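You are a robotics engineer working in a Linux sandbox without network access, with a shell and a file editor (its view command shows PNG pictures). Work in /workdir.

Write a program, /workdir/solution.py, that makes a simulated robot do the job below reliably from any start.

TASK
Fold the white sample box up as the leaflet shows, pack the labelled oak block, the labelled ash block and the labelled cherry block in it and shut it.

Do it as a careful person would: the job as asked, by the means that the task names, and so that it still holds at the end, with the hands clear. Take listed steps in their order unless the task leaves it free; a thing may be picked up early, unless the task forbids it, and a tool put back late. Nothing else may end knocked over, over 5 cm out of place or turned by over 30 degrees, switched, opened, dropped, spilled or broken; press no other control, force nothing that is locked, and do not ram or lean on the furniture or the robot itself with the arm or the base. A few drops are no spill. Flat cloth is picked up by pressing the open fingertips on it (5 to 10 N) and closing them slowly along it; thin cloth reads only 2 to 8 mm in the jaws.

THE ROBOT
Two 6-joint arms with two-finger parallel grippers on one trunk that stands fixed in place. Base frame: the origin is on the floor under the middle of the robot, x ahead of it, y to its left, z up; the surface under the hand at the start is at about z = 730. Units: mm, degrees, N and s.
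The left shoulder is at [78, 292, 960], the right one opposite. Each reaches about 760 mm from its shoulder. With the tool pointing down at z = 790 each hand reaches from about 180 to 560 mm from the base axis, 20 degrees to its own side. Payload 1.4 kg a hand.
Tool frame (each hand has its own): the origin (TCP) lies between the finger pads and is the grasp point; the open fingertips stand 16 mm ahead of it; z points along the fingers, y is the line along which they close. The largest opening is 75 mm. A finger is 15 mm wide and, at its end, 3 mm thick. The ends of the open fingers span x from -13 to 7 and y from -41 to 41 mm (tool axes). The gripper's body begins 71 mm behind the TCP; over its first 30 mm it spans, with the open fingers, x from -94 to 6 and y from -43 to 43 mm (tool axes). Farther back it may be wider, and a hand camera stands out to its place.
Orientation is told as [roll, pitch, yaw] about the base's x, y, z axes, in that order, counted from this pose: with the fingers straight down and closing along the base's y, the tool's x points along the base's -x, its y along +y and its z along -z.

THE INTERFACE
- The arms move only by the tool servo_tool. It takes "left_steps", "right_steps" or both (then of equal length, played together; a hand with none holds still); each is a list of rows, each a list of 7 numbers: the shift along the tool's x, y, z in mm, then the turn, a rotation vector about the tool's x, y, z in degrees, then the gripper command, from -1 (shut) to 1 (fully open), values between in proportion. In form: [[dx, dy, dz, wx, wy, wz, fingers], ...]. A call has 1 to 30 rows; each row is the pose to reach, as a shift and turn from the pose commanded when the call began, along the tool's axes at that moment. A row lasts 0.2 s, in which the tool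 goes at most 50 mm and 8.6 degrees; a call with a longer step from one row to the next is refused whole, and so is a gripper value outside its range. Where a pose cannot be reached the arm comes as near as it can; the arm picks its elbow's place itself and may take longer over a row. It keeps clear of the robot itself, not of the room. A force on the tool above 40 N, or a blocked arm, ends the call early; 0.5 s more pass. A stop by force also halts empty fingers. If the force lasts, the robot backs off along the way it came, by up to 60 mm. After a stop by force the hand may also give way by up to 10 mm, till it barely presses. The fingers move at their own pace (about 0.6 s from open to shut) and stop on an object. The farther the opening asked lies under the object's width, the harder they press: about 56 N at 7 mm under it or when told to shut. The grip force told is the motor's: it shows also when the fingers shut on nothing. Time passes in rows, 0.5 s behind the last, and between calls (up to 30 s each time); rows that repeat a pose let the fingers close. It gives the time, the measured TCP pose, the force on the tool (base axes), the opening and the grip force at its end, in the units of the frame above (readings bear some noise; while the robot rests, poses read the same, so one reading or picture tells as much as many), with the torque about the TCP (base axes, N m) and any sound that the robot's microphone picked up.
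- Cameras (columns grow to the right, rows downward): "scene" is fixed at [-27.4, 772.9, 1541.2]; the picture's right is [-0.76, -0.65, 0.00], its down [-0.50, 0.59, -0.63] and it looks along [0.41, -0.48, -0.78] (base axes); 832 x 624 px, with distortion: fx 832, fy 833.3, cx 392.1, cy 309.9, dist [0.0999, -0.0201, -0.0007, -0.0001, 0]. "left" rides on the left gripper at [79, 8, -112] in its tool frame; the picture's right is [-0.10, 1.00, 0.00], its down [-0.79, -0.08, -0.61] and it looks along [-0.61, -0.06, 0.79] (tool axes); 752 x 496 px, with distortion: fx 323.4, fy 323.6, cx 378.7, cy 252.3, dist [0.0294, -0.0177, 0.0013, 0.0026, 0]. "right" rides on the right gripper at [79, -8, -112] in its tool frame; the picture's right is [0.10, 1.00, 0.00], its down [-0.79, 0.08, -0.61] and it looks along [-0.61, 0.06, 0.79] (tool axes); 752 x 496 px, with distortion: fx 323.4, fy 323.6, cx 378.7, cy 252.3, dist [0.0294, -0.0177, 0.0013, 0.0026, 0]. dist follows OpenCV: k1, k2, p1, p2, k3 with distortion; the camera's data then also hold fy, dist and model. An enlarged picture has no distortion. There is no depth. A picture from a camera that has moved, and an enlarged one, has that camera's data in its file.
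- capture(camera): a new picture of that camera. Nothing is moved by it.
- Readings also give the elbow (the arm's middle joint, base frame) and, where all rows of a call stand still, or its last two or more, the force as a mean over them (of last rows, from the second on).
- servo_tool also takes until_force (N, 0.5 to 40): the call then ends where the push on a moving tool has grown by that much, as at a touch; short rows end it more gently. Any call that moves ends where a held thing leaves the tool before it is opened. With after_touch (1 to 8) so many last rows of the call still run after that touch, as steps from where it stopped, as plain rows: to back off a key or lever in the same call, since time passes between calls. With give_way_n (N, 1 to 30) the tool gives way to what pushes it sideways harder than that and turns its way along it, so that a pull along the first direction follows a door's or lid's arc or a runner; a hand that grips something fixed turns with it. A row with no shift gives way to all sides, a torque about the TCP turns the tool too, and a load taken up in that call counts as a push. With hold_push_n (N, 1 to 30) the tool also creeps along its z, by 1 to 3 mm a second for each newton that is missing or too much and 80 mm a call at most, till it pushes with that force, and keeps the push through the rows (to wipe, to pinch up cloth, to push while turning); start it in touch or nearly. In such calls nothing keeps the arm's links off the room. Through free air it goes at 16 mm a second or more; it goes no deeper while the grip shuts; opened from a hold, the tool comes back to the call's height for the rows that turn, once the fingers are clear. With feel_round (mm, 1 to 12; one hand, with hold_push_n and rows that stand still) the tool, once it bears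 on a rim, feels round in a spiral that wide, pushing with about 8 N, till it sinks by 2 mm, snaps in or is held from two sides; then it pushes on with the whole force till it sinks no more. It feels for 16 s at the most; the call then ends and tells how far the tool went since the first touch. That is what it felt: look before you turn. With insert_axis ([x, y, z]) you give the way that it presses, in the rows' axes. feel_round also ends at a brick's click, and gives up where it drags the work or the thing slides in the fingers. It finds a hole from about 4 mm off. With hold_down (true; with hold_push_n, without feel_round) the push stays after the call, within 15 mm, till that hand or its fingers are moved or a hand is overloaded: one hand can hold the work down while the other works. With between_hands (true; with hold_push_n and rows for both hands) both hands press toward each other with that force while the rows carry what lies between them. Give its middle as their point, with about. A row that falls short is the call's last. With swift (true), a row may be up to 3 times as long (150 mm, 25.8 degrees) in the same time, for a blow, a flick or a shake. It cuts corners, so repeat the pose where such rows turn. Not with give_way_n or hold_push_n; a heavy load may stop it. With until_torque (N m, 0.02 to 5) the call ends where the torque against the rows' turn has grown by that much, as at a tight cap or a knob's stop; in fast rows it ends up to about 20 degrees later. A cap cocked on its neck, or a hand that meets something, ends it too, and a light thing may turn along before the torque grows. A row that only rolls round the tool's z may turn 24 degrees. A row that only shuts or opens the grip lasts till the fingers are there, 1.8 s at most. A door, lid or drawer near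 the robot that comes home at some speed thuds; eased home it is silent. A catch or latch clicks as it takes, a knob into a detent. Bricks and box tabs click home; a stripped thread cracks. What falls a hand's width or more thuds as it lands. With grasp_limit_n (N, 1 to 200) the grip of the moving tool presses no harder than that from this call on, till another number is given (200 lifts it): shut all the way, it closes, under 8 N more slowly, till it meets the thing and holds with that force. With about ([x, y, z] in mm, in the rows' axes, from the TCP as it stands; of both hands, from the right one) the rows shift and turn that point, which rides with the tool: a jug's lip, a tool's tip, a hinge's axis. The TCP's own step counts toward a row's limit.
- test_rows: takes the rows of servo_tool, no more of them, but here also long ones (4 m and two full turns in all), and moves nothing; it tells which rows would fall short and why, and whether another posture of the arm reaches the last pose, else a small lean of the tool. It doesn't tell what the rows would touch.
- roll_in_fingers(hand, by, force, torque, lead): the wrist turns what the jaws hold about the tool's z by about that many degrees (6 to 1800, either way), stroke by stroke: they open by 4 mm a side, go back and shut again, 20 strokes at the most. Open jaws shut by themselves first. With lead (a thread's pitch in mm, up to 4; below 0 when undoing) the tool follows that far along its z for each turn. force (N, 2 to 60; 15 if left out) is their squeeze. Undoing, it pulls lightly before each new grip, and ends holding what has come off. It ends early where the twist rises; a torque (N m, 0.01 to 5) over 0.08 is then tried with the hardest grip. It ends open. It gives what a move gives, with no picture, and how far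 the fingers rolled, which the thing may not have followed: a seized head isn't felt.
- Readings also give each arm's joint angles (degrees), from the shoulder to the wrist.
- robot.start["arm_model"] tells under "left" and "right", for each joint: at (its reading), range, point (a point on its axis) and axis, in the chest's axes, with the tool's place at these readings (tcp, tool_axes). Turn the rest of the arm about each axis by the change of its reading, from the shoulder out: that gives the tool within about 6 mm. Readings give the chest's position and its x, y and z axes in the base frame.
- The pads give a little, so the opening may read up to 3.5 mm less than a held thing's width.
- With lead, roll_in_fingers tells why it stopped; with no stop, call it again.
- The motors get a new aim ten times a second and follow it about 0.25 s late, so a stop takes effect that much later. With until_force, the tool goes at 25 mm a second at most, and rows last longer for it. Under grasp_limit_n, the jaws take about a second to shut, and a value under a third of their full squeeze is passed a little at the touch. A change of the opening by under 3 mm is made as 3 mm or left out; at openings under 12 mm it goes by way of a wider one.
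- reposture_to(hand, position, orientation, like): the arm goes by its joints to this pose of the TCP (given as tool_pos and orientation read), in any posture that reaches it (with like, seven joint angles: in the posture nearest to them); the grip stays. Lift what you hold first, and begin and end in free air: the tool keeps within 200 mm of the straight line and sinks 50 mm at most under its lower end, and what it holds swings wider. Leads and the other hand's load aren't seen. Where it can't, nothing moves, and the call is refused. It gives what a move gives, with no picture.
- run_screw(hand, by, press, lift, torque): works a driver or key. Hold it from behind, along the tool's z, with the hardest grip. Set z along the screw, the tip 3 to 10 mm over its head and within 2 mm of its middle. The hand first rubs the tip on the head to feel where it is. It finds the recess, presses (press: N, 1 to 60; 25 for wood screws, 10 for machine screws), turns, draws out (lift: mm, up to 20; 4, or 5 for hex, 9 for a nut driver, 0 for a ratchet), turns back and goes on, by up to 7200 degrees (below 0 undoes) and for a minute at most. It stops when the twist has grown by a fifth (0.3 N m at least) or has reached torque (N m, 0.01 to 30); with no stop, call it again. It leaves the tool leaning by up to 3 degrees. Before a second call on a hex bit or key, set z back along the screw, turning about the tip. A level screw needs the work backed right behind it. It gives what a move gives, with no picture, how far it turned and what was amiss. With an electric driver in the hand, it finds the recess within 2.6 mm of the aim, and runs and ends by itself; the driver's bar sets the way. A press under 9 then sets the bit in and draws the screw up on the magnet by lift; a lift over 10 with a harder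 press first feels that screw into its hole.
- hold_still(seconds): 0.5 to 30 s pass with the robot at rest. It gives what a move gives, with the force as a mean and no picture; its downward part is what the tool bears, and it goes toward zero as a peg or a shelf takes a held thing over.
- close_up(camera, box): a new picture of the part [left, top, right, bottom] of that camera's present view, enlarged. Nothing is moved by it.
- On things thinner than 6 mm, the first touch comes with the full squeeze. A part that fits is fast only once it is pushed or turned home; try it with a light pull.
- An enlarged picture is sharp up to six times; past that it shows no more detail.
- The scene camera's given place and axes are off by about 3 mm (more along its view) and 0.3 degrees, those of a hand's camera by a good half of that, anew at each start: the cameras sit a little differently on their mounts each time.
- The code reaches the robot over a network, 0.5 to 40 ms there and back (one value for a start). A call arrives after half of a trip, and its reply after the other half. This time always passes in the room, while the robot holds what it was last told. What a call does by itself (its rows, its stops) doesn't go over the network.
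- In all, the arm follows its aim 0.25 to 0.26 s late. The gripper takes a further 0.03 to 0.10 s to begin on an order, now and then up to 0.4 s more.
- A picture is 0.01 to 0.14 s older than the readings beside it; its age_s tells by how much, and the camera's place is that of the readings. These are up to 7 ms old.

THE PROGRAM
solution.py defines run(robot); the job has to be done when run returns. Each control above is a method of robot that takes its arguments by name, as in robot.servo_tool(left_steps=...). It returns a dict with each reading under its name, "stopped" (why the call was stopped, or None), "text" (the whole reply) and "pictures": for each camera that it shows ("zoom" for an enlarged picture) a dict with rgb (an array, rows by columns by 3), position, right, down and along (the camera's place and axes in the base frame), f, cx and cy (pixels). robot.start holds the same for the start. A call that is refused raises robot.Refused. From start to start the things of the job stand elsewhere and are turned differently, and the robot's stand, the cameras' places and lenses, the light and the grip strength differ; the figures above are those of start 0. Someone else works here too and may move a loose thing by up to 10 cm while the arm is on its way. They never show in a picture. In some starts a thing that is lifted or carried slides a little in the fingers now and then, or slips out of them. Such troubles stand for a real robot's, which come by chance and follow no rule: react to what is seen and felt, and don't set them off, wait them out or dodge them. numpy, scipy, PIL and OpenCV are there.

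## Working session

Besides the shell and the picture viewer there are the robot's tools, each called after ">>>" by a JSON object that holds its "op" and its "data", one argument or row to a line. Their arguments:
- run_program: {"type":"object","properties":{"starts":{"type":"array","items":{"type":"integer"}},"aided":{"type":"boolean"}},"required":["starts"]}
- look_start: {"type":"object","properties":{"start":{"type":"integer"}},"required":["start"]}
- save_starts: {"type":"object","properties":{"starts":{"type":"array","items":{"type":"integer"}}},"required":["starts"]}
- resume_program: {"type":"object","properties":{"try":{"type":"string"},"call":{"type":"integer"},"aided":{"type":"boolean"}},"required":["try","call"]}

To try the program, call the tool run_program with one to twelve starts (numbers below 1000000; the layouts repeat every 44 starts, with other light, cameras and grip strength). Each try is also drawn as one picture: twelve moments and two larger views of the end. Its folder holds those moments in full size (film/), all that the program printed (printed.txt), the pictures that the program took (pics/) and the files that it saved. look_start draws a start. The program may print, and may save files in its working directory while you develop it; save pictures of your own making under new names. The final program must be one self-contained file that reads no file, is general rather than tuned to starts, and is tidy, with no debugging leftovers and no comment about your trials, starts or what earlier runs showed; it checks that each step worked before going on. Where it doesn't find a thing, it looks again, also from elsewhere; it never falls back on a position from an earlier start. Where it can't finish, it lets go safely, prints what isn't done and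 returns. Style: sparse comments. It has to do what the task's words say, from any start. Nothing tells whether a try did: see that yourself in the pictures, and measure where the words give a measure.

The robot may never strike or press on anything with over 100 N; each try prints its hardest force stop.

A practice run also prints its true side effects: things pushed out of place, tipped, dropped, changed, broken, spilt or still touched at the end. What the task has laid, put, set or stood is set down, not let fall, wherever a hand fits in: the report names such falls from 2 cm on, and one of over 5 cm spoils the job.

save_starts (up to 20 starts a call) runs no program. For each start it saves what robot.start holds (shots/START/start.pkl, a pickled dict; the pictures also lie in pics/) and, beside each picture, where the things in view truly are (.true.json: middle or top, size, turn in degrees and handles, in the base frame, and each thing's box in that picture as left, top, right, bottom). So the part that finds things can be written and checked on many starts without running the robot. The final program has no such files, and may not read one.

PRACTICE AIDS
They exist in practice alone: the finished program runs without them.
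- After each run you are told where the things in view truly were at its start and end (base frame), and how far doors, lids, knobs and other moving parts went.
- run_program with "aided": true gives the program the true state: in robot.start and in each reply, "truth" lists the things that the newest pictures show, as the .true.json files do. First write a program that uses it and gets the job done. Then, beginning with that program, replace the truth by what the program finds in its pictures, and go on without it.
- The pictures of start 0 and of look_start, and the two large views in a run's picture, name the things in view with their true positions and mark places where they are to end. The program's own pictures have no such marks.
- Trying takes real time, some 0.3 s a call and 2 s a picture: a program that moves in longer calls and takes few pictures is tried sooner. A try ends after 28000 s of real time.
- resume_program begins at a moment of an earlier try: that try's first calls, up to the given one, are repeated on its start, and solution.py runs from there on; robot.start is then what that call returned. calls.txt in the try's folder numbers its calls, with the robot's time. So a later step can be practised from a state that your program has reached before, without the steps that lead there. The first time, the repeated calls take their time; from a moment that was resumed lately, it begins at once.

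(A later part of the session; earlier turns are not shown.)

```bash
cd /workdir; sed -n 1,280p src/fold.py
```

```text
# ---------------------------------------------------------------- folding

# name: the crease's middle, the way out, the flap's width, and how far along the crease a hand may work
FLAPS = {'side+': ((96.5, 0), (1, 0), 47.0, 60), 'side-': ((-96.5, 0), (-1, 0), 47.0, 60),
         'wing+': ((92.2, 230), (1, 0), 39.5, 30), 'wing-': ((-92.2, 230), (-1, 0), 39.5, 30),
         'tuck': ((0, 297.2), (0, 1), 39.1, 50),
         'front': ((0, -86.5), (0, -1), 99.5, 15), 'inner': ((0, -141.4), (0, -1), 44.6, 15)}


class Flap(Work):
    """Jaws across a crease whose flap lies on the table, the outer pad on the flap."""

    def __init__(self, cell, arm, name, shift, flip, lean, tilt):
        super().__init__(cell, arm, shift, flip, lean, tilt)
        crease, out, self.length, _ = FLAPS[name]
        self.name, self.out, self.lean, self.tilt = name, vec(*out, 0), lean, tilt
        self.axis = np.cross(UP, self.out)
        self.crease = vec(*crease, 0) + shift * self.axis
        self.R = leaning(np.degrees(np.arctan2(out[1], out[0])) + 90 * flip, lean)
        self.outer = np.sign(self.out @ self.R[:, 1])
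        self.cost = abs(lean) / 3 + abs(shift) / 25

    @classmethod
    def ways(cls, cell, name, leans=(0,), tilts=(0,), span=None):
        span = span or FLAPS[name][3]
        return [cls(cell, arm, name, shift, flip, lean, tilt) for arm in cell.arms.values()
                for shift in np.linspace(-span, span, 5 if span > 30 else 3) for flip in (1, -1) for lean in leans for tilt in tilts]

    def aim(self, reach, height, tilt, width, push=0.0, lift=0.0, finger=1):
        """The outer (or inner) fingertip `reach` beyond the crease, the tool leaning outward by `tilt`."""
        at = sole(self.lean) + vec(0, finger * self.outer * width / 2, 0)
        pose = placed(self.crease + self.out * reach + UP * height, rv(self.axis * tilt) @ self.R, at)
        return Aim(pose, UP * lift - self.out * push, at, width)

    def tip(self, finger=1):
        p = self.where(sole(self.lean) + vec(0, finger * self.outer * self.arm.read('opening') / 2, 0)) - self.crease
        return p @ self.out, p[2]

    def off_line(self, spots):
        return np.abs((spots - self.crease) @ self.axis)


class Pinch(Flap):
    """Squeezes the flap's edge against the inner finger's foothold and tips it up, so that it stays ajar."""
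    PRESS, WIDTH, WIDEST, TILT, SHARE = 19.5, 66.0, 75.0, 19.0, 0.85

    def __init__(self, *manner):
        super().__init__(*manner)
        self.ajar, self.level, self.wide = max(0, self.cell.angles[self.name]), 0.0, self.WIDTH + 8
        self.inset = min(self.WIDTH - self.length * cos(self.ajar), 42)

    def straddle(self, inset, tilt, width, press=0.0, share=1.0, opening=None):
        """The inner finger stands `inset` behind the crease and bears that share of the press."""
        aim = self.aim(-inset, CARD, -tilt, width, finger=-1)
        at = aim.at * (1, 2 * share - 1, 1)
        return pressing(aim._replace(at=at, opening=width if opening is None else opening), press)

    def flat(self, width, press, opening=None):
        return self.straddle(self.inset, self.level - np.degrees(CARD / width), width, press, self.SHARE, opening)

    def land(self):
        """Sets one fingertip on the card and the other on the table, and feels how level the jaws are."""
        self.touch(self.straddle(self.inset, -np.degrees(CARD / self.wide), self.wide, share=0.5), 12)
        self.level = np.degrees((self.tip()[1] - self.tip(-1)[1] + CARD) / self.wide)
        self.go(self.flat(self.wide, self.PRESS))

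    def outline(self):
        return [lifted(self.straddle(self.inset, 0, self.wide), 45), self.straddle(self.inset, -3, self.wide, self.PRESS),
                self.straddle(self.inset, self.TILT + 1, self.WIDTH - 5, self.PRESS)]

    def run(self):
        L, ajar, press = self.length, self.ajar, self.PRESS
        self.land()
        self.go(self.flat(self.WIDTH, press, 0), hold=9, grasp_limit_n=12.5)
        told(self, 'shut')  #D
        if self.arm.read('opening') > self.WIDEST:
            self.inset -= self.arm.read('opening') - self.WIDEST + 2
            self.go(self.flat(self.WIDEST - 2, 7, self.WIDEST - 3), hold=4)
            self.go(self.flat(self.WIDEST - 2, press, self.WIDEST - 3))
            told(self, 'slid')  #D
        held, foot, aims, tilt = self.arm.read('opening'), -self.tip(-1)[0], [], 0.0
        for angle in np.arange(ajar + 3, 90, 3):
            reach = held + L * (cos(angle) - cos(ajar)) + 1.5 * (sin(angle) - sin(ajar))
            height = L * sin(angle) - 1.5
            tilt = np.degrees(np.arctan2(height, reach) - np.arcsin(min(1, (L * sin(ajar) + 1.5) / np.hypot(reach, height))))
            aim = self.straddle(foot, self.level + tilt, reach * cos(tilt) + height * sin(tilt), press,
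                                min(1, self.SHARE + (angle - ajar) / 20), 0)
            # A crease sets only with time, and the edge may slip off before the end.
            aims += [aim._replace(force=aim.force - 3 * self.out * min(1, (tilt + 3) / 15))] * (4 if angle > 17 else 1)
            if tilt > self.TILT:
                break
        if held > L - 4:
            self.go(*aims, hold=7)
            told(self, 'top', True)  #D
            self.go(self.straddle(foot + 1, tilt, min(75, self.arm.read('opening') + 10), 8),
                    self.straddle(foot + 1, tilt / 2, self.wide - 2, 5))
        clear = self.straddle(foot + 1, 0, self.wide)
        self.go(pressing(clear, 3), lifted(clear, 6), lifted(self.straddle(foot - 8, 0, self.wide), 55))


class FrontPinch(Pinch):
    """The inner finger has to stand on the narrow wall top, or two creases share the bend and both spring back."""
    WIDTH, WIDEST, TILT = 54.0, 49.0, 33.0


class Nip(Pinch):
    """Shuts the jaws on a flap that is ajar: its edge stays on the outer pad while the hand rises with it."""
    PRESS, OVER, SLANT = 12.0, 110.0, 4.0

    def holding(self, angle, width, press=1.0):
        L, tilt = self.length, min(self.SLANT, 90 - angle)
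        edge = vec(L * cos(angle) + 1.5 * sin(angle), 1.5 + L * sin(angle) - 1.5 * cos(angle))
        aim = self.aim(*(edge - L * sin(self.ajar) * vec(sin(tilt), cos(tilt))), tilt - self.level, width or CARD)
        return pressing(aim._replace(at=aim.at * (1, 0, 1), opening=width), press)

    def outline(self):
        return super().outline()[:2] + [self.holding(self.OVER, 0)]

    def run(self):
        reach, angles = self.length * cos(self.ajar), np.arange(self.ajar, 90 - self.SLANT)
        widths = (self.length * sin(self.ajar) * cos(angles + self.SLANT) + CARD) / sin(angles + self.SLANT)
        self.land()
        self.go(self.flat(self.WIDTH, self.PRESS, self.WIDTH - 1), hold=2, grasp_limit_n=200)
        aims = [self.holding(self.ajar, width, 9) for width in np.linspace(61, reach, int((61 - reach) / 4) + 2)]
        for width in np.linspace(reach, 13, max(2, int((reach - 13) / 3.2) + 1))[1:]:
            angle = np.interp(-width, -widths, angles)
            aims += [self.holding(angle, width, np.interp(angle, (15, 40), (6, 2.5)))] * 2
        self.go(*aims, hold=1)
        self.go(*[self.holding(a, 0) for a in np.linspace(min(angle + 12, 90), 90, 6)], grasp_limit_n=50)
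        self.go(*[self.holding(a, 0) for a in np.linspace(90, self.OVER, 4)], hold=17)
        told(self, 'over', True)  #D
        loose = self.holding(85, 0, 0)._replace(opening=50.0)
        self.go(self.holding(85, 0, 0))
        self.go(loose, loose, lifted(loose, 45), grasp_limit_n=200)


class Hook(Flap):
    """Lays a flap that stands half upright almost flat on its panel, so that it springs back upright."""
    MOMENT, OVER = 200.0, 172.0  # N mm that a crease takes; degrees

    def behind(self, angle, moment=0.0):
        r = self.length - 16
        return self.aim(r * cos(angle) + 1.5 * sin(angle), 1.5 + r * sin(angle) - 1.5 * cos(angle), 5, 30,
                        moment / r * sin(angle), moment / r * cos(angle))

    def strain(self, spots):
        return self.off_line(spots) / 25

    def edge(self, gap):
        angle = self.cell.angles[self.name]
        return self.aim(self.length * cos(angle) + 18 * sin(self.tilt) + gap, self.length * sin(angle) - 18, self.tilt, 60)

    def outline(self):
        return [lifted(self.edge(12), 45), self.edge(12), self.behind(90, 200), self.behind(160, 300)]

    def run(self):
        ajar, over = self.cell.angles[self.name], self.OVER
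        self.stand(self.edge(12), 0)
        self.go(self.edge(0), *[self.behind(angle, self.MOMENT * np.clip((angle - ajar) / (ajar + 15), 0, 1))
                                for angle in np.linspace(max(70, ajar + 10), over - 15, 6)], self.behind(over, 1.4 * self.MOMENT))
        self.cell.wait(5)
        told(self, 'over', True)  #D
        self.go(*[self.behind(a, m) for a, m in zip(np.linspace(over, 80, 5)[1:], self.MOMENT * vec(0.5, 0.2, 0, 0))],
                self.aim(22, self.length - 16, 5, 30), self.aim(22, 75, 5, 30), step=15)


class Tilt(Wall):
    """Bends a side that stands half upright inward, as far as its ears allow."""
    OVER = 144.0

    def outline(self):
        return super().outline() + [self.aim(118), self.aim(self.OVER)]

    def run(self):
        self.take()
        self.go(*[pressing(self.aim(angle), 2) for angle in np.linspace(90, self.OVER, 10)[1:]], hold=2)
        self.cell.wait(5)
        told(self, 'over', True)  #D
        self.go(*map(self.aim, np.linspace(self.OVER, 96, 7)[1:]))
        self.leave()


def chain(front, top, inner, back=0.0):
    """Reach and height of the front wall's top and of a point `back` from the inner wall's edge, and that wall's slope."""
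    slopes = np.cumsum((front, top, inner))
    points = np.cumsum(vec(48.2, 6.7, 44.6 - back)[:, None] * np.c_[cos(slopes), sin(slopes)], 0) + (0, 1.5)
    return points[0], points[2] + 1.5 * vec(sin(slopes[2]), -cos(slopes[2])), slopes[2]


class Raise(Flap):
    """Hooks the front wall up by its far edge, stands it up, and then grasps as deep as the wall top to crease that."""

    def riding(self, front, top, inner, push=0.0, gap=0.0):
        _, edge, slope = chain(front, top, inner)
        tip = edge - np.clip(chain(*self.rest())[1][1], 6, 15) * vec(sin(self.tilt), cos(self.tilt))
        lift = np.clip(min(200, 12 * slope) - push * edge[1], 0, 200) / edge[0] * (push > 0)
        return self.aim(tip[0] + gap, max(tip[1], 0), self.tilt, 30, push, lift)

    def grasped(self, front, top, opening=0.0, load=0.0, depth=54.0):
        _, tip, slope = chain(front, top, 0, depth)
        return self.aim(*tip, 90 - slope, max(opening, 3), load * sin(front), load * cos(front))._replace(opening=opening)

    def strain(self, spots):
        return self.off_line(spots) / 25

    def rest(self):
        return vec(*(max(0, self.cell.angles[name]) for name in family('front')))

    def outline(self):
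        start = self.riding(*self.rest(), gap=11)
        return [lifted(start, 40), start, self.riding(22, 14, 26, 4), self.grasped(44, 18, 14), self.grasped(84, 6, 14, 4.5),
                pressing(self.grasped(28, 74), 4)]

    def run(self):
        rest = self.rest()
        start = self.riding(*rest, gap=11)
        press = 3.0 * (apply(start.pose, start.at)[2] < 2)
        (self.touch if press else self.stand)(start, 2 * press)
        self.go(pressing(self.riding(*rest), press, -2 * self.out), pressing(self.riding(*rest), press, -5.5 * self.out), step=4)
        told(self, 'edge')  #D
        way = (((0, 3, 8), 6), ((1, 6, 11), 6), ((5, 9, 16), 5.5), ((12, 12, 21), 4.5), ((22, 14, 25), 3.7), ((34, 14, 25), 3.2))
        self.go(*[self.riding(*np.maximum(rest, state), push) for state, push in way], step=8)
        told(self, 'up', True)  #D
        self.go(self.grasped(42, 26, 16, 4, 25), self.grasped(44, 18, 14, 4, 48), step=8, ease=True)
        self.arm.grip(0.0, hold=2, grasp_limit_n=50)
        told(self, 'grasp', True)  #D
        if self.arm.read('opening') < 1.2:
            raise Trouble('the front wall is not in the jaws')
        self.follow(*[self.grasped(*state, 0, 4, 46) for state in np.linspace((54, 15), (84, 6), 4)])
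        self.cell.wait(3)
        told(self, 'stood', True)  #D
        self.go(self.grasped(78, 8, 0, 3, 46))
        self.go(self.grasped(78, 8, 14, 2.5, 46), self.grasped(78, 8, 14, 2.5, 55), step=4, hold=1)
        self.arm.grip(0.0, hold=2)
        # A light grip lets the fingertips give way where they reach beyond the crease.
        self.go(self.grasped(70, 16), hold=3, grasp_limit_n=14)
        told(self, 'deep', True)  #D
        self.go(*[pressing(self.grasped(*state), press) for *state, press in np.linspace((60, 28, 2), (28, 74, 4), 8)], hold=14)
        told(self, 'bent', True)  #D
        self.go(self.grasped(44, 42))
        loose = self.grasped(44, 42)._replace(opening=30.0)
        self.go(loose, loose, loose._replace(pose=backed(loose.pose, 70)), grasp_limit_n=200)


class Roll(Flap):
    """The inner fingertip stands the front up and takes the inner wall over and down; then the jaws squeeze it home."""
    MOMENT, SNUG = 220.0, 9.6

    def behind(self, front, bend, off=0.0, load=1.0):
        top = min(0.75 * bend, 50)
        end, edge, slope = chain(front, top, bend - top)
        slope = max(slope, 95)
        tip = edge - np.interp(slope, (100, 150), (24, 20)) * vec(cos(slope), sin(slope)) + (2 * max(sin(slope), 0) + off, 0)
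        push, lift = load * self.MOMENT * tip[::-1] / (tip @ tip)
        width = max(14, end[0] - tip[0] + np.interp(slope, (105, 140), (0, 24)))
        return self.aim(*tip, self.tilt, width, push, lift, finger=-1)

    def wiping(self, height, extra=0.0):
        """From the inner fingertip's height on down; the outer finger keeps it from slipping off the inner wall."""
        width = np.interp(height, (20, 30, 40, 50, 56, 62), (18, 23, 28, 34, 44, 52))
        return self.aim(max(1.5 - width, -30), max(height - 8, 12), np.interp(height, (28, 50), (0, self.tilt)), width,
                        np.interp(height, (20, 35), (0, 2.2)), -np.interp(height, (20, 35, 58, 66), (6, 9, 6, 3)) - extra, finger=-1)

    def strain(self, spots):
        return self.off_line(spots) / 12

    def rest(self):
        return self.cell.angles['front'], bend_of(self.cell.angles, 'inner')

    def squeeze(self, width, press=0.0, opening=None, tilt=0.0, height=14.0):
        return pressing(self.aim(1.5, height, tilt, width), press)._replace(opening=width if opening is None else opening)

    def outline(self):
        start = self.behind(*self.rest(), 14, 0)
        return [lifted(start, 50), start, self.behind(70, 60), self.wiping(58), self.wiping(35, 4), self.squeeze(10, 9)]

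    def perform(self, hold, ridge):
        super().perform(hold)
        seated = 7 < self.arm.read('opening') < 11 and self.seat(ridge)
```

```bash
cd /workdir; sed -n 281,530p src/fold.py
```

```text
        self.go(self.squeeze(10, 0, 24 if seated else 75), hold=2)
        told(self, 'open', True)  #D
        retreat(self.cell, self.arm, 70)

    def roll(self, front, bend):
        self.go(self.behind(front, bend, 14, 0), step=15, ease=True)
        self.arm.settle()
        self.go(self.behind(front, bend, 0, 0), step=8, grasp_limit_n=200)
        SPY.watch = self  #D
        self.follow(*[self.behind(front, bend, 0, load)
                      for front, bend, load in np.linspace((front + 6, bend + 10, 0.3), (89, min(bend + 30, 120), 1), 6)])
        SPY.watch = None  #D
        extra = 0.0
        for _ in range(14):
            height = self.tip(-1)[1]
            if height < 19:
                break
            self.go(self.wiping(height, extra), step=4)
            told(self, 'wipe %d' % extra, True)  #D
            extra = min(extra + 3, 12) if self.tip(-1)[1] > height - 3 else extra / 2

    def run(self):
        self.roll(*self.rest())
        self.clamp()

    def clamp(self):
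        """The tabs wedge on the base unless the hand eases upward as it squeezes."""
        for tilt in (0, 0, -3, 3, -3, 0, -6, 4, -6, 0):
            self.go(self.squeeze(10, -2, 0, tilt), hold=6, grasp_limit_n=200)
            told(self, 'hard', True)  #D
            if self.tip(-1)[1] > 26:
                self.go(self.squeeze(10, 2, 0), hold=6, grasp_limit_n=9)
                for press in (10, 14, 17, 20):
                    if self.tip(-1)[1] > 20:
                        self.go(self.squeeze(10, press, 0), hold=4, step=2)
                told(self, 'down', True)  #D
            elif self.arm.read('opening') < 11:
                break
        self.go(self.squeeze(10, 0, 0), grasp_limit_n=200)

    def latched(self):
        return self.cell.heard.count('click') > 1

    def seat(self, ridge):
        """The other hand presses on the wall top, while the jaws hold the tabs over their slots and stroke them down."""
        cell, presser = self.cell, Work(self.cell, self.cell.other(self.arm))
        cell.angles.update(LATCHED)
        presser.arm.opening = ridge.opening
        travel(cell, presser.arm, cell.box @ lifted(ridge, 28).pose)
        presser.sight()
        for width in self.SNUG + vec(0, 0.7, -0.5, 1.4):
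            self.go(self.squeeze(width, -3, height=17), hold=4)
            told(self, 'held', True)  #D
            presser.stand(ridge, -ridge.force[2])
            told(self, 'ridge', True); note('   presser', presser.where(ridge.at), presser.arm.read('force'))  #D
            for aim in (self.squeeze(width, 8, height=8), self.squeeze(14)):
                if not self.latched():
                    self.go(aim, hold=10, step=2)
                    told(self, 'stroked', True)  #D
            presser.step_off(ridge, 8)
            if self.latched():
                break
            self.clamp()
        retreat(cell, presser.arm, 50)
        return self.latched()


class Reroll(Roll):
    """For an inner wall that has stuck half way home."""

    def outline(self):
        return [lifted(self.astride(), 55), self.astride(), self.squeeze(40, 6), self.squeeze(10, 9)]

    def astride(self):
        return self.aim(14, 14, 0, 66)

    def roll(self, front, bend):
        self.go(self.astride(), step=15, ease=True)
        self.go(self.squeeze(40), self.squeeze(24, 4), self.squeeze(18, 2), step=4, grasp_limit_n=200)


def on_ridge():
    """Shut jaws whose ends lie across the wall top."""
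    aims = [Aim(placed((u, -82.5, 52), rv((0, tilt, 0)) @ leaning(heading, lean)), NONE, TIP, 0.0)
            for u in (-72, -50, 50, 72) for heading in (-115, -90, -65, 65, 90, 115)
            for lean in (-10, 0, 10) for tilt in range(-45, 46, 15)]
    return Holds(aims, 28.0, slice(-1, None), card_points(LATCHED, ['back']), 116.0)


# name: how far the ear is turned, and where it should come to rest. The front wall is to find its ears in its way,
# or it pushes them under the inner wall; the back wall is to find them out of its way.
EARS = {'back ear+': (165.0, 80), 'front ear+': (132.0, 60), 'back ear-': (165.0, 80), 'front ear-': (132.0, 60)}


class Ear(Work):
    """Grasps an ear from above and turns it round the end of its side wall."""

    def __init__(self, cell, arm, name, flip, lean):
        super().__init__(cell, arm, flip, lean)
        # Where the fingers' broad side faces the crease, it comes up against the side wall.
        over = EARS[name][0]
        self.radius, self.over = (40.0, over) if flip > 0 else (47.0, min(over, 162.0 + lean))
        self.name, self.cost = name, abs(lean) / 3 + (over - self.over) / 2
        self.signs = np.sign(PANELS[name][3][0] + (0,))
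        self.R = leaning(90 * flip * self.signs[1], lean)

    @classmethod
    def ways(cls, cell, name):
        return [cls(cell, arm, name, flip, lean) for arm in cell.arms.values() for flip in (1, -1) for lean in (0, -12, 12, 24)]

    def aim(self, angle, opening):
        grasp = placed(self.signs * (96.5, 83.2 + self.radius, 0) + 25 * UP, self.R)
        turn = about(self.signs * (96.5, 83.2, 0), UP * angle * self.signs[0] * self.signs[1])
        return Aim(turn @ grasp, NONE, TIP, opening)

    def astride(self, height):
        splay = 40 * cos(self.cell.angles[PANELS[self.name][0]])
        return moved(T(p=(self.signs[0] * splay, 0, height)), self.aim(self.cell.angles[self.name], 46))

    def strain(self, spots):
        return 400 / np.linalg.norm(spots - self.signs * (96.5, 83.2, 0), axis=1)

    def outline(self):
        start = self.cell.angles[self.name]
        return [self.astride(45), self.astride(0)] + [self.aim(max(a, start), 3) for a in (55, 110, self.over)]

    def run(self):
        start, rest = self.cell.angles[self.name], 0.56 * self.over
        self.go(self.astride(32), ease=True)
        self.arm.settle()
        self.go(self.astride(0), step=12, ease=True)
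        self.go(self.aim(start, 18))
        self.arm.grip(0.0, grasp_limit_n=35)
        told(self, 'grasp')  #D
        if self.arm.read('opening') < 1.2:
            raise Trouble('the ear is not in the jaws')
        self.go(*[self.aim(a, 0.0) for a in np.linspace(start, self.over, 12)[1:]], hold=22, turn=8)
        told(self, 'over', True)  #D
        self.go(*[self.aim(a, 0.0) for a in np.linspace(self.over, rest, 5)[1:]], turn=8)
        self.go(self.aim(rest, 24), self.aim(rest, 24), lifted(self.aim(rest, 24), 50), step=15)


BASE_SPOTS = [(u, v) for u in (-25, 0, 25) for v in (-45, 0, 45)]
BACK_SPOTS = [(u, v) for u in (-25, 0, 25) for v in (25, 50, 65)]
EAR_SPOTS = BASE_SPOTS + [(-60, -165), (0, -165), (60, -165), (-40, 170), (40, 170)]
LATCHED = {'front': 90.0, 'top': 88.0, 'inner': 92.0, 'front ear+': 90.0, 'front ear-': 90.0, 'side+': 90.0, 'side-': 90.0}


def bend(cell, name, stroke, goal, least):
    """Works at a crease till it rests at the goal, or till some strokes have gained nothing."""
    cell.failures.clear()
    while cell.angles[name] < goal and cell.failures.total() < (8 if cell.angles[name] < least else 2):
        before = cell.angles[name]
        stroke(cell, name)
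        if cell.angles[name] < before + 1.5:
            cell.failures[cell.chosen] += 1
    if cell.angles[name] < least:
        raise Trouble('a flap keeps springing back')


def curling(cell, name):
    return Job(cell, (Pinch if cell.angles[name] < 11 else Nip).ways(cell, name), family(name))


def curl(cell, name):
    perform(cell, curling(cell, name), [name])


def side_stroke(cell, name):
    if cell.angles[name] < 48:
        curl(cell, name)
    else:
        perform(cell, Job(cell, Tilt.ways(cell, name, range(-45, 46, 15)), family(name)), family(name))


def ear_stroke(cell, name):
    moving, sweep = [name, PANELS[name][0]], [{name: a} for a in (0, 60, 100, 150)]
    perform(cell, Job(cell, Ear.ways(cell, name), moving, sweep, standing_on(EAR_SPOTS, 12.0)), moving, 6.0)


def tuck_stroke(cell, name):
    if cell.angles[name] < 44:
        curl(cell, name)
    else:
        perform(cell, Job(cell, Hook.ways(cell, name, (0, -10, 10), (22, 8)), [name], [{name: a} for a in (60, 100, 150)],
                          standing_on(BASE_SPOTS, 18.0)), [name])


def fold_sides(cell):
    for name in sorted(('side+', 'side-'), key=lambda name: -curling(cell, name).rate(cell.box).score):
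        bend(cell, name, side_stroke, 76, 68)


def fold_ears(cell):
    for name, (_, goal) in EARS.items():
        bend(cell, name, ear_stroke, goal, goal - 12)


def square_sides(cell):
    for name in ('side+', 'side-'):
        if cell.angles[name] < 78:
            perform(cell, Job(cell, Wall.ways(cell, name, (-30, -15, 0, 15, 30)), family(name)), [name], 0.0)


def raise_front(cell):
    def raising():
        return Job(cell, Raise.ways(cell, 'front', (0, -10, 10), (14,)), moving, [{'front': 35, 'top': 16, 'inner': 30}],
                   standing_on(BACK_SPOTS, 14.0))
    moving = family('front')
    cell.failures.clear()
    while cell.failures.total() < 6:
        if sum(cell.angles[name] for name in moving) < 10 + 4 * cell.failures.total():
            perform(cell, Both(Job(cell, FrontPinch.ways(cell, 'inner'), moving), raising()), ['inner'], 8.0)
        if perform(cell, raising(), ['front', 'inner']) and cell.angles['front'] > 18:
            return
        cell.failures[cell.chosen] += 1
    raise Trouble('the front wall keeps springing back')


def roll_front(cell):
    cell.failures.clear()
    cell.heard = ''
    for _ in range(6):
        if cell.angles['front'] < 15:
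            raise_front(cell)
        stuck = cell.angles['front'] > 75
        if stuck:
            cell.angles.update(top=50.0, inner=110.0)
        else:
            square_sides(cell)
        works = (Reroll if stuck else Roll).ways(cell, 'front', (0, -10, 10, -20, 20), (12,), 40)
        perform(cell, Job(cell, works, family('front') + ['front ear+', 'front ear-'], [{'front': 85, 'top': 30, 'inner': 60}],
                          standing_on(BACK_SPOTS, 16.0), on_ridge()), ['front', 'inner'])
        if abs(cell.angles['front'] - 90) < 7 and cell.heard.count('click') > 1:
            cell.angles.update(LATCHED)
            cell.locked.update(LATCHED)
            return
        cell.failures[cell.chosen] += 1
    raise Trouble('the tabs stay out of their slots')


def fold_lid_flaps(cell):
    """The wings are left splayed: they hold the lid shut by bearing on the side walls."""
    for name in ('wing+', 'wing-'):
        bend(cell, name, curl, 48, 40)
    bend(cell, 'tuck', tuck_stroke, 93, 86)
```

```bash
cd /workdir; cat src/pack.py src/lid.py src/main.py
```

```text
# ---------------------------------------------------------------- packing

PLACES = (53.0, -53.0, 0.0)


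def block_grasp(flip, lean, along=0.0):
    """The tool's pose in the block's axes: jaws across it, leaning along it."""
    return placed((along, 0, -2), leaning(90 - 90 * flip, flip * lean), sole(flip * lean))


def place_of(u):
    return flat_pose(u, 2, 90, CARD + BLOCK[2] / 2)


class Put(Work):
    """Stands for setting the blocks down in the box."""

    def __init__(self, cell, arm, flip, lean):
        super().__init__(cell, arm, flip, lean)
        self.grasp = block_grasp(flip, lean)

    def outline(self):
        return [lifted(Aim(place_of(u) @ self.grasp, opening=46.0), height) for u in PLACES[:2] for height in (40, 75)]


def ferry(start, end, count=7):
    """Level poses from above one place of a block to above another."""
    turn, heights = wrap(yaw_of(end) - yaw_of(start)), np.linspace(start[2, 3] + 60, end[2, 3] + 72, count)
    return [flat_pose(*(start[:2, 3] + (end[:2, 3] - start[:2, 3]) * share), yaw_of(start) + turn * share, max(height, TABLE + 84))
            for share, height in zip(np.linspace(0, 1, count), heights)]


def plan_ferry(cell, arm, block, goal):
    """The best way to take the block to the goal: its room, the block's poses on the way, and the grasp."""
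    options, card, dice = [], cell.card(), np.random.default_rng(cell.failures.total())
    for start in (block.pose, block.pose @ flat_pose(0, 0, 180, 0)):
        way = np.array([start, *ferry(start, goal), goal])
        for flip, lean, along in product((1, -1), range(-48, 49, 12), (0, -25, 25)):
            grasp = block_grasp(flip, lean, along)
            poses = way @ grasp
            margin = room(cell, arm, poses, 60.0, at_block=True).min()
            if margin > 0:
                margin = min(margin, 2 * apart(balls(arm, poses, 46.0), card).min() + 20)
            merit = 16 + capped(margin) - abs(lean) / 5 - abs(along) / 4 + dice.uniform(0, 5 * cell.failures.total())
            options.append((margin - 3 if margin < 3 else merit, way, grasp))
    return max(options, key=lambda option: option[0])


def sight_block(cell, arm, block):
    """Where the block lies as seen from the hand that hovers over it."""
    cell.wait()
    seen = blocks_in(cell, cell.look(arm.hand), block.pose[:3, 3], 90)
    label = apply(block.pose, (LABEL_PLACE, 0, 0))
    for other in seen:
        if np.linalg.norm(apply(other.pose, (LABEL_PLACE, 0, 0)) - label) < 22:
            turn = wrap(yaw_of(other.pose) - yaw_of(block.pose), 180)
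            if abs(turn) < 8:
                return T(p=apply(other.pose, (LABEL_PLACE, 0, 0)) - label) @ about(label, UP * turn)
    raise Trouble('a block has moved')


def set_down(arm, aim):
    arm.move(lifted(aim, 8), step=15, ease=True)
    arm.settle()
    arm.move(pressing(aim, 4), step=3, hold=1)
    arm.laden, loose = False, aim._replace(opening=arm.read('opening') + 8)
    arm.move(loose, hold=2)
    arm.move(lifted(loose, 75), step=12)


def holding(arm):
    return abs(arm.read('opening') - BLOCK[1]) < 5


def pack_block(cell, arm, block, way, grasp):
    pick = Aim(way[0] @ grasp, opening=66.0)
    bring(cell, arm, lifted(pick, 60), *[Aim(pose @ grasp, opening=66.0) for pose in way])
    pick = moved(sight_block(cell, arm, block), pick)
    arm.move(lifted(pick, 22), ease=True)
    arm.settle()
    arm.move(pick, pressing(lifted(pick, -7), 5), step=6, hold=1)
    error = apply(arm.pose(), TIP)[2] - apply(arm.goal(), TIP)[2]
    pick = lifted(pick, np.clip(error, -4, 6))
    arm.move(pick, step=3)
    arm.grip(0.0, hold=2, grasp_limit_n=40)
    note('   held', arm.read('opening'), arm.read('grasp_force'), 'touch %.1f' % error)  #D
    if not holding(arm):
        raise Trouble('the block is not in the jaws')
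    pick, arm.laden = pick._replace(opening=0.0), True
    *over, put = [Aim(pose @ grasp, opening=0.0) for pose in way[1:]]
    try:
        arm.move(lifted(pick, 20), *over, ease=True)
        arm.settle()
        peek(cell, arm.hand)  #D
        if not holding(arm):
            raise Trouble('the block has slipped out')
        set_down(arm, put)
    except Trouble:
        if arm.laden and holding(arm):
            arm.move(Aim(raised(arm.pose(), 85)), over[0])
            set_down(arm, pick)
        raise


def plan_relay(cell, arm, block, goal):
    """The best way to a free place on the table, from where a new grasp takes the block to the goal."""
    options, card = [(-99.0, None, None)], cell.card(above=-9)
    for y, x in product(range(-40, -350, -60), (400, 340, 460)):
        place = flat_pose(x, y, yaw_of(goal), TABLE + BLOCK[2] / 2)
        corners = apply(place, [(u, v, 0) for u in (-55, 0, 55) for v in (-45, 45)])
        margins = [outside(apply(inv(frame), corners), low, high).min() for frame, low, high in cell.obstacles.values()]
        if min(*margins, cdist(corners, card).min() - 30, corners[:, 0].min() - cell.table_edge) > 20:
            score, way, grasp = plan_ferry(cell, arm, block, place)
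            if score > 0 and options[-1][0] < 30:
                options.append((min(score, plan_ferry(cell, arm, block._replace(pose=place), goal)[0]), way, grasp))
    return max(options, key=lambda option: option[0])


def handier(cell, arm, block, others, goal):
    """The shift on the board after which the block is easiest to take to the goal."""
    board, ways = cell.obstacles['board'][0], []
    for u, v in product((-42, 0, 42), (-72, -36, 0, 36, 72)):
        way = board[:3, :3] @ (u, v, 0)
        there = block._replace(pose=T(p=way) @ block.pose)
        free = all(abs(apply(inv(other.pose), there.pose[:3, 3])[1]) > 66 for other in others)
        if (u or v) and free and np.all(np.abs(apply(inv(board), there.pose[:3, 3])[:2]) < BOARD[:2] / 2 - 20):
            ways.append((plan_ferry(cell, arm, there, goal)[0] - np.hypot(u, v) / 12, way))
    if not ways:
        raise Trouble('a block is out of reach')
    return max(ways, key=lambda option: option[0])[1]


def drag_block(cell, arm, block, way):
    """Draws a block that lies too far to be grasped nearer, under two fingertips."""
    here, options = block.pose[:3, 3], []
    for heading, lean, opening in product(range(-180, 180, 10), range(0, 66, 8), (50.0, 16.0)):
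        aim = Aim(placed(here + UP * BLOCK[2] / 2, leaning(heading, lean), sole(lean)), NONE, sole(lean), opening)
        if abs(aim.pose[:3, 1] @ block.pose[:3, 1]) * opening < 24:
            poses = np.array([T(p=shift) @ aim.pose for shift in (35 * UP, NONE, way, way + 35 * UP)])
            options.append((capped(room(cell, arm, poses, opening, at_block=True).min()) - lean / 6 + opening / 10, aim))
    aim = max(options, key=lambda option: option[0])[1]
    bring(cell, arm, lifted(aim, 35))
    aim = moved(sight_block(cell, arm, block), aim)
    arm.move(lifted(aim, 8), step=15, ease=True)
    arm.settle()
    end = moved(T(p=way), aim)
    arm.move(pressing(aim, 2), pressing(aim, 5), step=3)
    arm.move(pressing(end, 5, 2.5 * unit(way)), step=10, hold=1)
    arm.move(pressing(end, 2), lifted(end, 35), step=10)


def take_stock(cell):
    """The blocks in the box and those elsewhere; looks farther afield till all are found."""
    box, board = cell.box[:3, 3], cell.obstacles['board'][0][:3, 3]
    left, right = cell.arms.values()
    blocks, earlier = [], []
    for arm, spot, radius in [(right, box, 90), (right, board, 130), (left, box, 90), (right, (box + board) / 2, 130),
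                              (right, board, 200), (right, box, 90), (left, apply(cell.box, (0, 150, 0)), 200)]:
        other = cell.other(arm)
        if apart(bulk(other), spot + np.outer((50, 150, 250), UP)) < 110:
            park(cell, other)
        blocks = distinct(blocks + scout(cell, arm, spot + 20 * UP, earlier[2:], radius))
        earlier.append(arm.q)
        if len(blocks) >= len(BLOCKS):
            break
    inside = [np.abs(apply(inv(cell.box), block.pose[:3, 3])[:2]).max() < 75 for block in blocks]
    return [b for b, x in zip(blocks, inside) if x], [b for b, x in zip(blocks, inside) if not x]


def free_place(cell, packed):
    """Where across the box the next block goes: in the middle of the widest gap, or at its outer end."""
    spans = sorted((u.min(), u.max()) for block in packed
                   for u in [apply(inv(cell.box) @ block.pose, [(x, y, 0) for x in (-55, 55) for y in (-21, 21)])[:, 0]])
    ends = [-85.0, *np.ravel(spans), 85.0]
    low, high = max(zip(ends[::2], ends[1::2]), key=lambda pair: pair[1] - pair[0])
    return PLACES[0] if high == 85 and low < 24 else PLACES[1] if low == -85 and high > -24 else (low + high) / 2, high - low


def pack(cell):
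    arm = cell.arms['right']
    packing = Job(cell, [Put(cell, arm, flip, lean) for flip in (1, -1) for lean in (12, 24)])
    cell.failures.clear()
    arrange(cell, Both(packing, Shutting(cell)), 4.0)
    for _ in range(16):
        checkpoint(cell)  #D
        packed, loose = take_stock(cell)
        if len(packed) >= len(BLOCKS):
            return
        if not loose:
            continue
        u, width = free_place(cell, packed)
        if width < BLOCK[1] + 8:
            block = max(packed, key=lambda block: abs(wrap(yaw_of(inv(cell.box) @ block.pose) - 90, 180))
                        + np.abs(apply(inv(cell.box), block.pose[:3, 3])[0] - PLACES).min())
            loose, (u, width) = [block], free_place(cell, [other for other in packed if other is not block])
        loose.sort(key=lambda block: list(BLOCKS).index(block.name))
        goal = cell.box @ place_of(u)
        plans = [(block, *plan_ferry(cell, arm, block, goal)) for block in loose]
        block, score, way, grasp = max(plans, key=lambda plan: min(plan[1], 18))
        note('pack', len(packed), len(loose), block.name, round(score), 'u %.0f' % u, grasp[:3, 2], grasp[:3, 3])  #D
        if score < 0:
            score, way, grasp = plan_relay(cell, arm, block, goal)
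            note('  relay', round(score), score > 0 and way[-1][:3, 3])  #D
        if score >= 0:
            cell.failures[block.name] += not attempt(cell, lambda: pack_block(cell, arm, block, way, grasp))
        else:
            shift = handier(cell, arm, block, [other for other in loose if other is not block], goal)
            note('  shift', shift)  #D
            attempt(cell, lambda: drag_block(cell, arm, block, shift))
    raise Trouble('%d of the blocks are in the box' % len(packed))

# ---------------------------------------------------------------- the lid

def lid_angles(slope):
    back = min(90.0, max(0.6 * slope, slope - 13))
    return {'back': back, 'lid': slope - back}


def lid_frame(slope):
    """From axes on the lid's outer face (u, away from its hinge, inward) to box axes."""
    return panel_frames(lid_angles(slope))['lid'] @ T(p=(0, 134.7, 0))


def lid_slope(cell):
    return cell.angles['back'] + cell.angles['lid']


def front_holds(cell, slope, during=slice(None)):
    grasps = [Aim(placed((u, -83.2, 42), leaning(heading, lean), NONE), NONE, NONE, 28.0)
              for u in (-55, 0, 55) for heading in (0, 180) for lean in (-45, -30, -15, 0, 15, 30, 45)]
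    return Holds(grasps, 5.0, during, card_points({**cell.angles, **lid_angles(slope)}, family('back')))


class LidWork(Work):
    """While the lid goes up, the other hand grasps the front wall, or the box would tip."""

    def perform(self, hold):
        cell = self.cell
        self.holder, self.hold = Work(cell, cell.other(self.arm)), hold
        bring_both(cell, self.arm, moved(cell.box, self.outline()[0]), moved(cell.box, lifted(hold, 45)))
        glance(cell, self.holder.arm)
        self.holder.go(lifted(hold, 25), lifted(hold, 0), step=15, ease=True)
        self.holder.arm.grip(0.0, grasp_limit_n=40)
        self.holder.go(pressing(hold, 5)._replace(opening=0.0), hold=2)
        self.sight()
        self.run()

    def free_front(self):
        self.holder.go(lifted(self.hold, 0)._replace(opening=0.0))
        self.holder.go(lifted(self.hold, 0), hold=1)
        self.holder.go(lifted(self.hold, 32), moved(T(p=vec(0, -90, 0)), lifted(self.hold, 40)))


class Lift(LidWork):
    """Takes the lid up by a wing, which turns between the pads, till it stays ajar."""

    def __init__(self, cell, arm, side, splay):
        super().__init__(cell, arm, side, splay)
        self.side, self.splay, self.cost = side, splay, abs(20 - splay) / 5

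    def grasped(self, slope, opening=0.0):
        lid = lid_frame(slope)
        wing = lid @ T(rv((0, self.side * self.splay, 0)), (self.side * 92.2, 95, 1.5))
        R = wing[:3, :3] @ rv((-0.75 * slope - 6, 0, 0)) @ leaning(-90, 0)
        return Aim(placed(apply(wing, (0, 0, 30)), R, NONE), NONE, NONE, opening)

    def outline(self):
        start = self.grasped(max(0, lid_slope(self.cell)), 68)
        return [start._replace(pose=backed(start.pose, 45)), start, self.grasped(45), self.grasped(90)]

    def run(self):
        start = max(0, lid_slope(self.cell))
        self.arm.settle()
        self.go(self.grasped(start, 68), step=12, ease=True)
        self.arm.grip(0.0, hold=1, grasp_limit_n=30)
        self.arm.grip(0.0, hold=3, grasp_limit_n=14)
        told(self, 'wing')  #D
        if self.arm.read('opening') < 1.2:
            raise Trouble('the wing is not in the jaws')
        self.go(*map(self.grasped, np.linspace(start, 90, 19)[1:]), hold=12)
        told(self, 'up', 'scene')  #D
        loose = self.grasped(45, 40)
        self.go(*map(self.grasped, (78, 66, 55, 45)), loose, loose, loose._replace(pose=backed(loose.pose, 60)))
        self.free_front()


class Poke(Work):
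    """Lays the straight sides of both fingers on the other wing, one at its crease, and folds it in."""
    WIDTH = 22.0

    def __init__(self, cell, arm, side, lean):
        super().__init__(cell, arm, side, lean)
        self.side, self.lean = side, lean

    def beside(self, slope, off=0.0, squeeze=0.0):
        lid = lid_frame(slope)
        R = rv(lid[:3, 1] * self.side * -16) @ rv((self.lean * (slope / 150) ** 2, 0, 0)) @ leaning(90 - 90 * self.side, 0)
        at = vec(7, np.sign(R[:, 1] @ lid[:3, 2]) * self.WIDTH / 2, 16)
        tip = apply(lid, (self.side * (85.5 + off), 98, 29))
        return Aim(placed(tip, R, at), vec(-self.side * squeeze, 0, 0), at, self.WIDTH)

    def outline(self):
        return [self.beside(124, 45), self.beside(150, 25), self.beside(124, 0, 8), self.beside(150, 0, 8)]


class Push(LidWork):
    """The inner fingertip pushes the lid over from behind; the outer pad is there to fold a wing in."""
    WIDTH, TILT = 74.0, 22.0

    def __init__(self, cell, arm, side, lean):
        super().__init__(cell, arm, side, lean)
        self.side, self.lean, self.poke = side, lean, None

    def behind(self, slope, off=34.0, squeeze=0.0, push=1.3, gap=0.0):
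        lid = lid_frame(slope)
        along, inward = lid[:3, 1], lid[:3, 2]
        lean = np.interp(slope, (40, 110), (-24, self.lean))
        R = rv(along * self.side * np.interp(slope, (70, 120), (0, -self.TILT))) @ rv((lean, 0, 0)) @ leaning(90, 0)
        at = vec(7, -self.side * np.sign(R[0, 1]) * self.WIDTH / 2, 16)
        corner = apply(lid, (self.side * (14 + off), 163.5, 0))
        depth = np.interp(slope, (20, 120), (40, 52))
        tip = corner + depth * (R[:, 2] if slope < 90 + lean else -along) + vec(0, gap, 0)
        return Aim(placed(tip, R, at), push * inward - vec(self.side * squeeze, 0, 0), at, self.WIDTH)

    def first_slope(self):
        return float(np.clip(lid_slope(self.cell) - 10, 18, 100))

    def outline(self):
        first = self.first_slope()
        start = self.behind(first, gap=22, push=0)
        return [lifted(start, 60), start, *(self.behind(max(first, slope)) for slope in (60, 95, 124)),
                self.behind(180, 26, push=5), self.behind(124, 0, 8, 0), self.behind(150, 0, 8, 0)]

    def together(self, *steps):
        """Both hands go through (slope, this hand's distance, the other's distance, squeeze) in step."""
        self.arm.send([{**self.row(self.behind(slope, own, squeeze)), **self.poke.row(self.poke.beside(slope, other, squeeze))}
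                       for slope, own, other, squeeze in steps])

    def run(self):
        cell, poke, first = self.cell, self.poke, self.first_slope()
        self.go(self.behind(first, gap=22, push=0), step=12)
        self.go(*[self.behind(slope, push=min(1.3, slope / 40)) for slope in np.arange(124, first, -4.8)[::-1]], step=25)
        told(self, '124', 'scene')  #D
        self.free_front()
        cell.angles.update(lid_angles(124))
        poke.arm.opening = poke.WIDTH
        travel(cell, poke.arm, cell.box @ poke.outline()[0].pose)
        poke.arm.settle()
        poke.go(poke.beside(124, 30), step=8)
        self.together(*[(124, max(0, 34 - 5 * i), max(0, 30 - 4.4 * i), np.clip(1.3 * (i - 2), 0, 8)) for i in range(1, 13)])
        told(self, 'squeezed', 'scene')  #D
        self.together(*[(slope, 0, 0, 8) for slope in range(126, 155, 2)])
        told(self, '154', 'scene')  #D
        self.together(*[(154, off, off, squeeze) for off, squeeze in ((0, 6), (2, 4), (5, 2), (10, 0), (16, 0), (22, 0), (26, 0))])
        told(self, 'loose', 'scene')  #D
        poke.go(moved(T(p=vec(0, -90, 30)), poke.beside(154, 45)))
        self.go(*[self.behind(slope, 26, 0, 4) for slope in np.linspace(156, 180, 10)], step=15)
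        self.go(self.behind(180, 26, 0, 12), hold=15)
        told(self, 'pressed', 'scene')  #D
        self.go(*[lifted(self.behind(180, 26), height) for height in (4, 20, 70)], step=5)


class Shutting:
    """One hand pushes the lid over and folds the near wing in, the other folds the far wing in."""

    def __init__(self, cell):
        left, right = cell.arms.values()
        self.cell, self.pokes = cell, [Poke(cell, right, 1, lean) for lean in (30, 45, 58, 70)]
        self.pushes = Job(cell, [Push(cell, left, -1, lean) for lean in (-36, -24, -12, 0)], family('back'), [],
                          front_holds(cell, 124, slice(5)))
        self.outlines = [stacked(poke.outline()) for poke in self.pokes]

    def rate(self, box):
        options = []
        pokes = [(poke, *loaded(self.cell, poke.arm, moved(box, outline))) for poke, outline in zip(self.pokes, self.outlines)]
        for score, push, _, ahead in self.pushes.rate_works(box):
            for poke, margin, led, _ in pokes:
                clear = min(margin.min(), *(between(ahead[[i]], led[[i]])[0] for i in (-2, -1)))
                options.append((min(score, capped(clear)), push, poke))
        score, push, poke = max(options, key=lambda option: option[0])
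        push.poke = poke
        choice = Choice(score, push, ()) if score < -10 else self.pushes.rate(box, only=push)
        return choice._replace(score=min(score, choice.score))


def blocks_in_sight(cell):
    return scout(cell, cell.arms['right'], cell.box[:3, 3] + 20 * UP, radius=90)


def shut(cell):
    left, moving = cell.arms['left'], family('back')
    cell.failures.clear()
    for _ in range(6):
        if lid_slope(cell) < 20:
            lifting = Job(cell, [Lift(cell, left, side, splay) for side in (1, -1) for splay in (8, 16, 24)], moving,
                          [lid_angles(slope) for slope in (45, 90)], front_holds(cell, 90))
            perform(cell, lifting, ['back', 'lid'], 2.0)
        else:
            perform(cell, Shutting(cell), ['back', 'lid', 'wing+', 'wing-'], 2.0)
            cell.wait(8)
            check(cell, 'back', 'lid')
            if lid_slope(cell) > 175 and not blocks_in_sight(cell):
                return
        cell.failures[cell.chosen] += 1
    raise Trouble('the lid stays ajar')

# ---------------------------------------------------------------- the job

STEPS = [('finding the things', survey), ('folding the sides up', fold_sides), ('folding the ears in', fold_ears),
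         ('raising the front wall', raise_front), ('locking the front wall', roll_front),
         ("folding the lid's flaps", fold_lid_flaps), ('packing the blocks', pack), ('shutting the lid', shut)]


def run(robot):
    cell, steps = Cell(robot), list(STEPS)  #F
    cell, steps = begin(robot, list(STEPS))  #D
    try:
        while steps:
            stage(cell, steps)  #D
            steps[0][1](cell)
            steps.pop(0)
        print('The box is folded, packed and shut.')
    except (Trouble, robot.Refused) as trouble:
        print('Not done: %s (%s).' % (', '.join(name for name, _ in steps), trouble))
        let_go(cell)
    for arm in cell.arms.values():
        with suppress(Trouble):
            park(cell, arm)
    finish(cell)  #D
```

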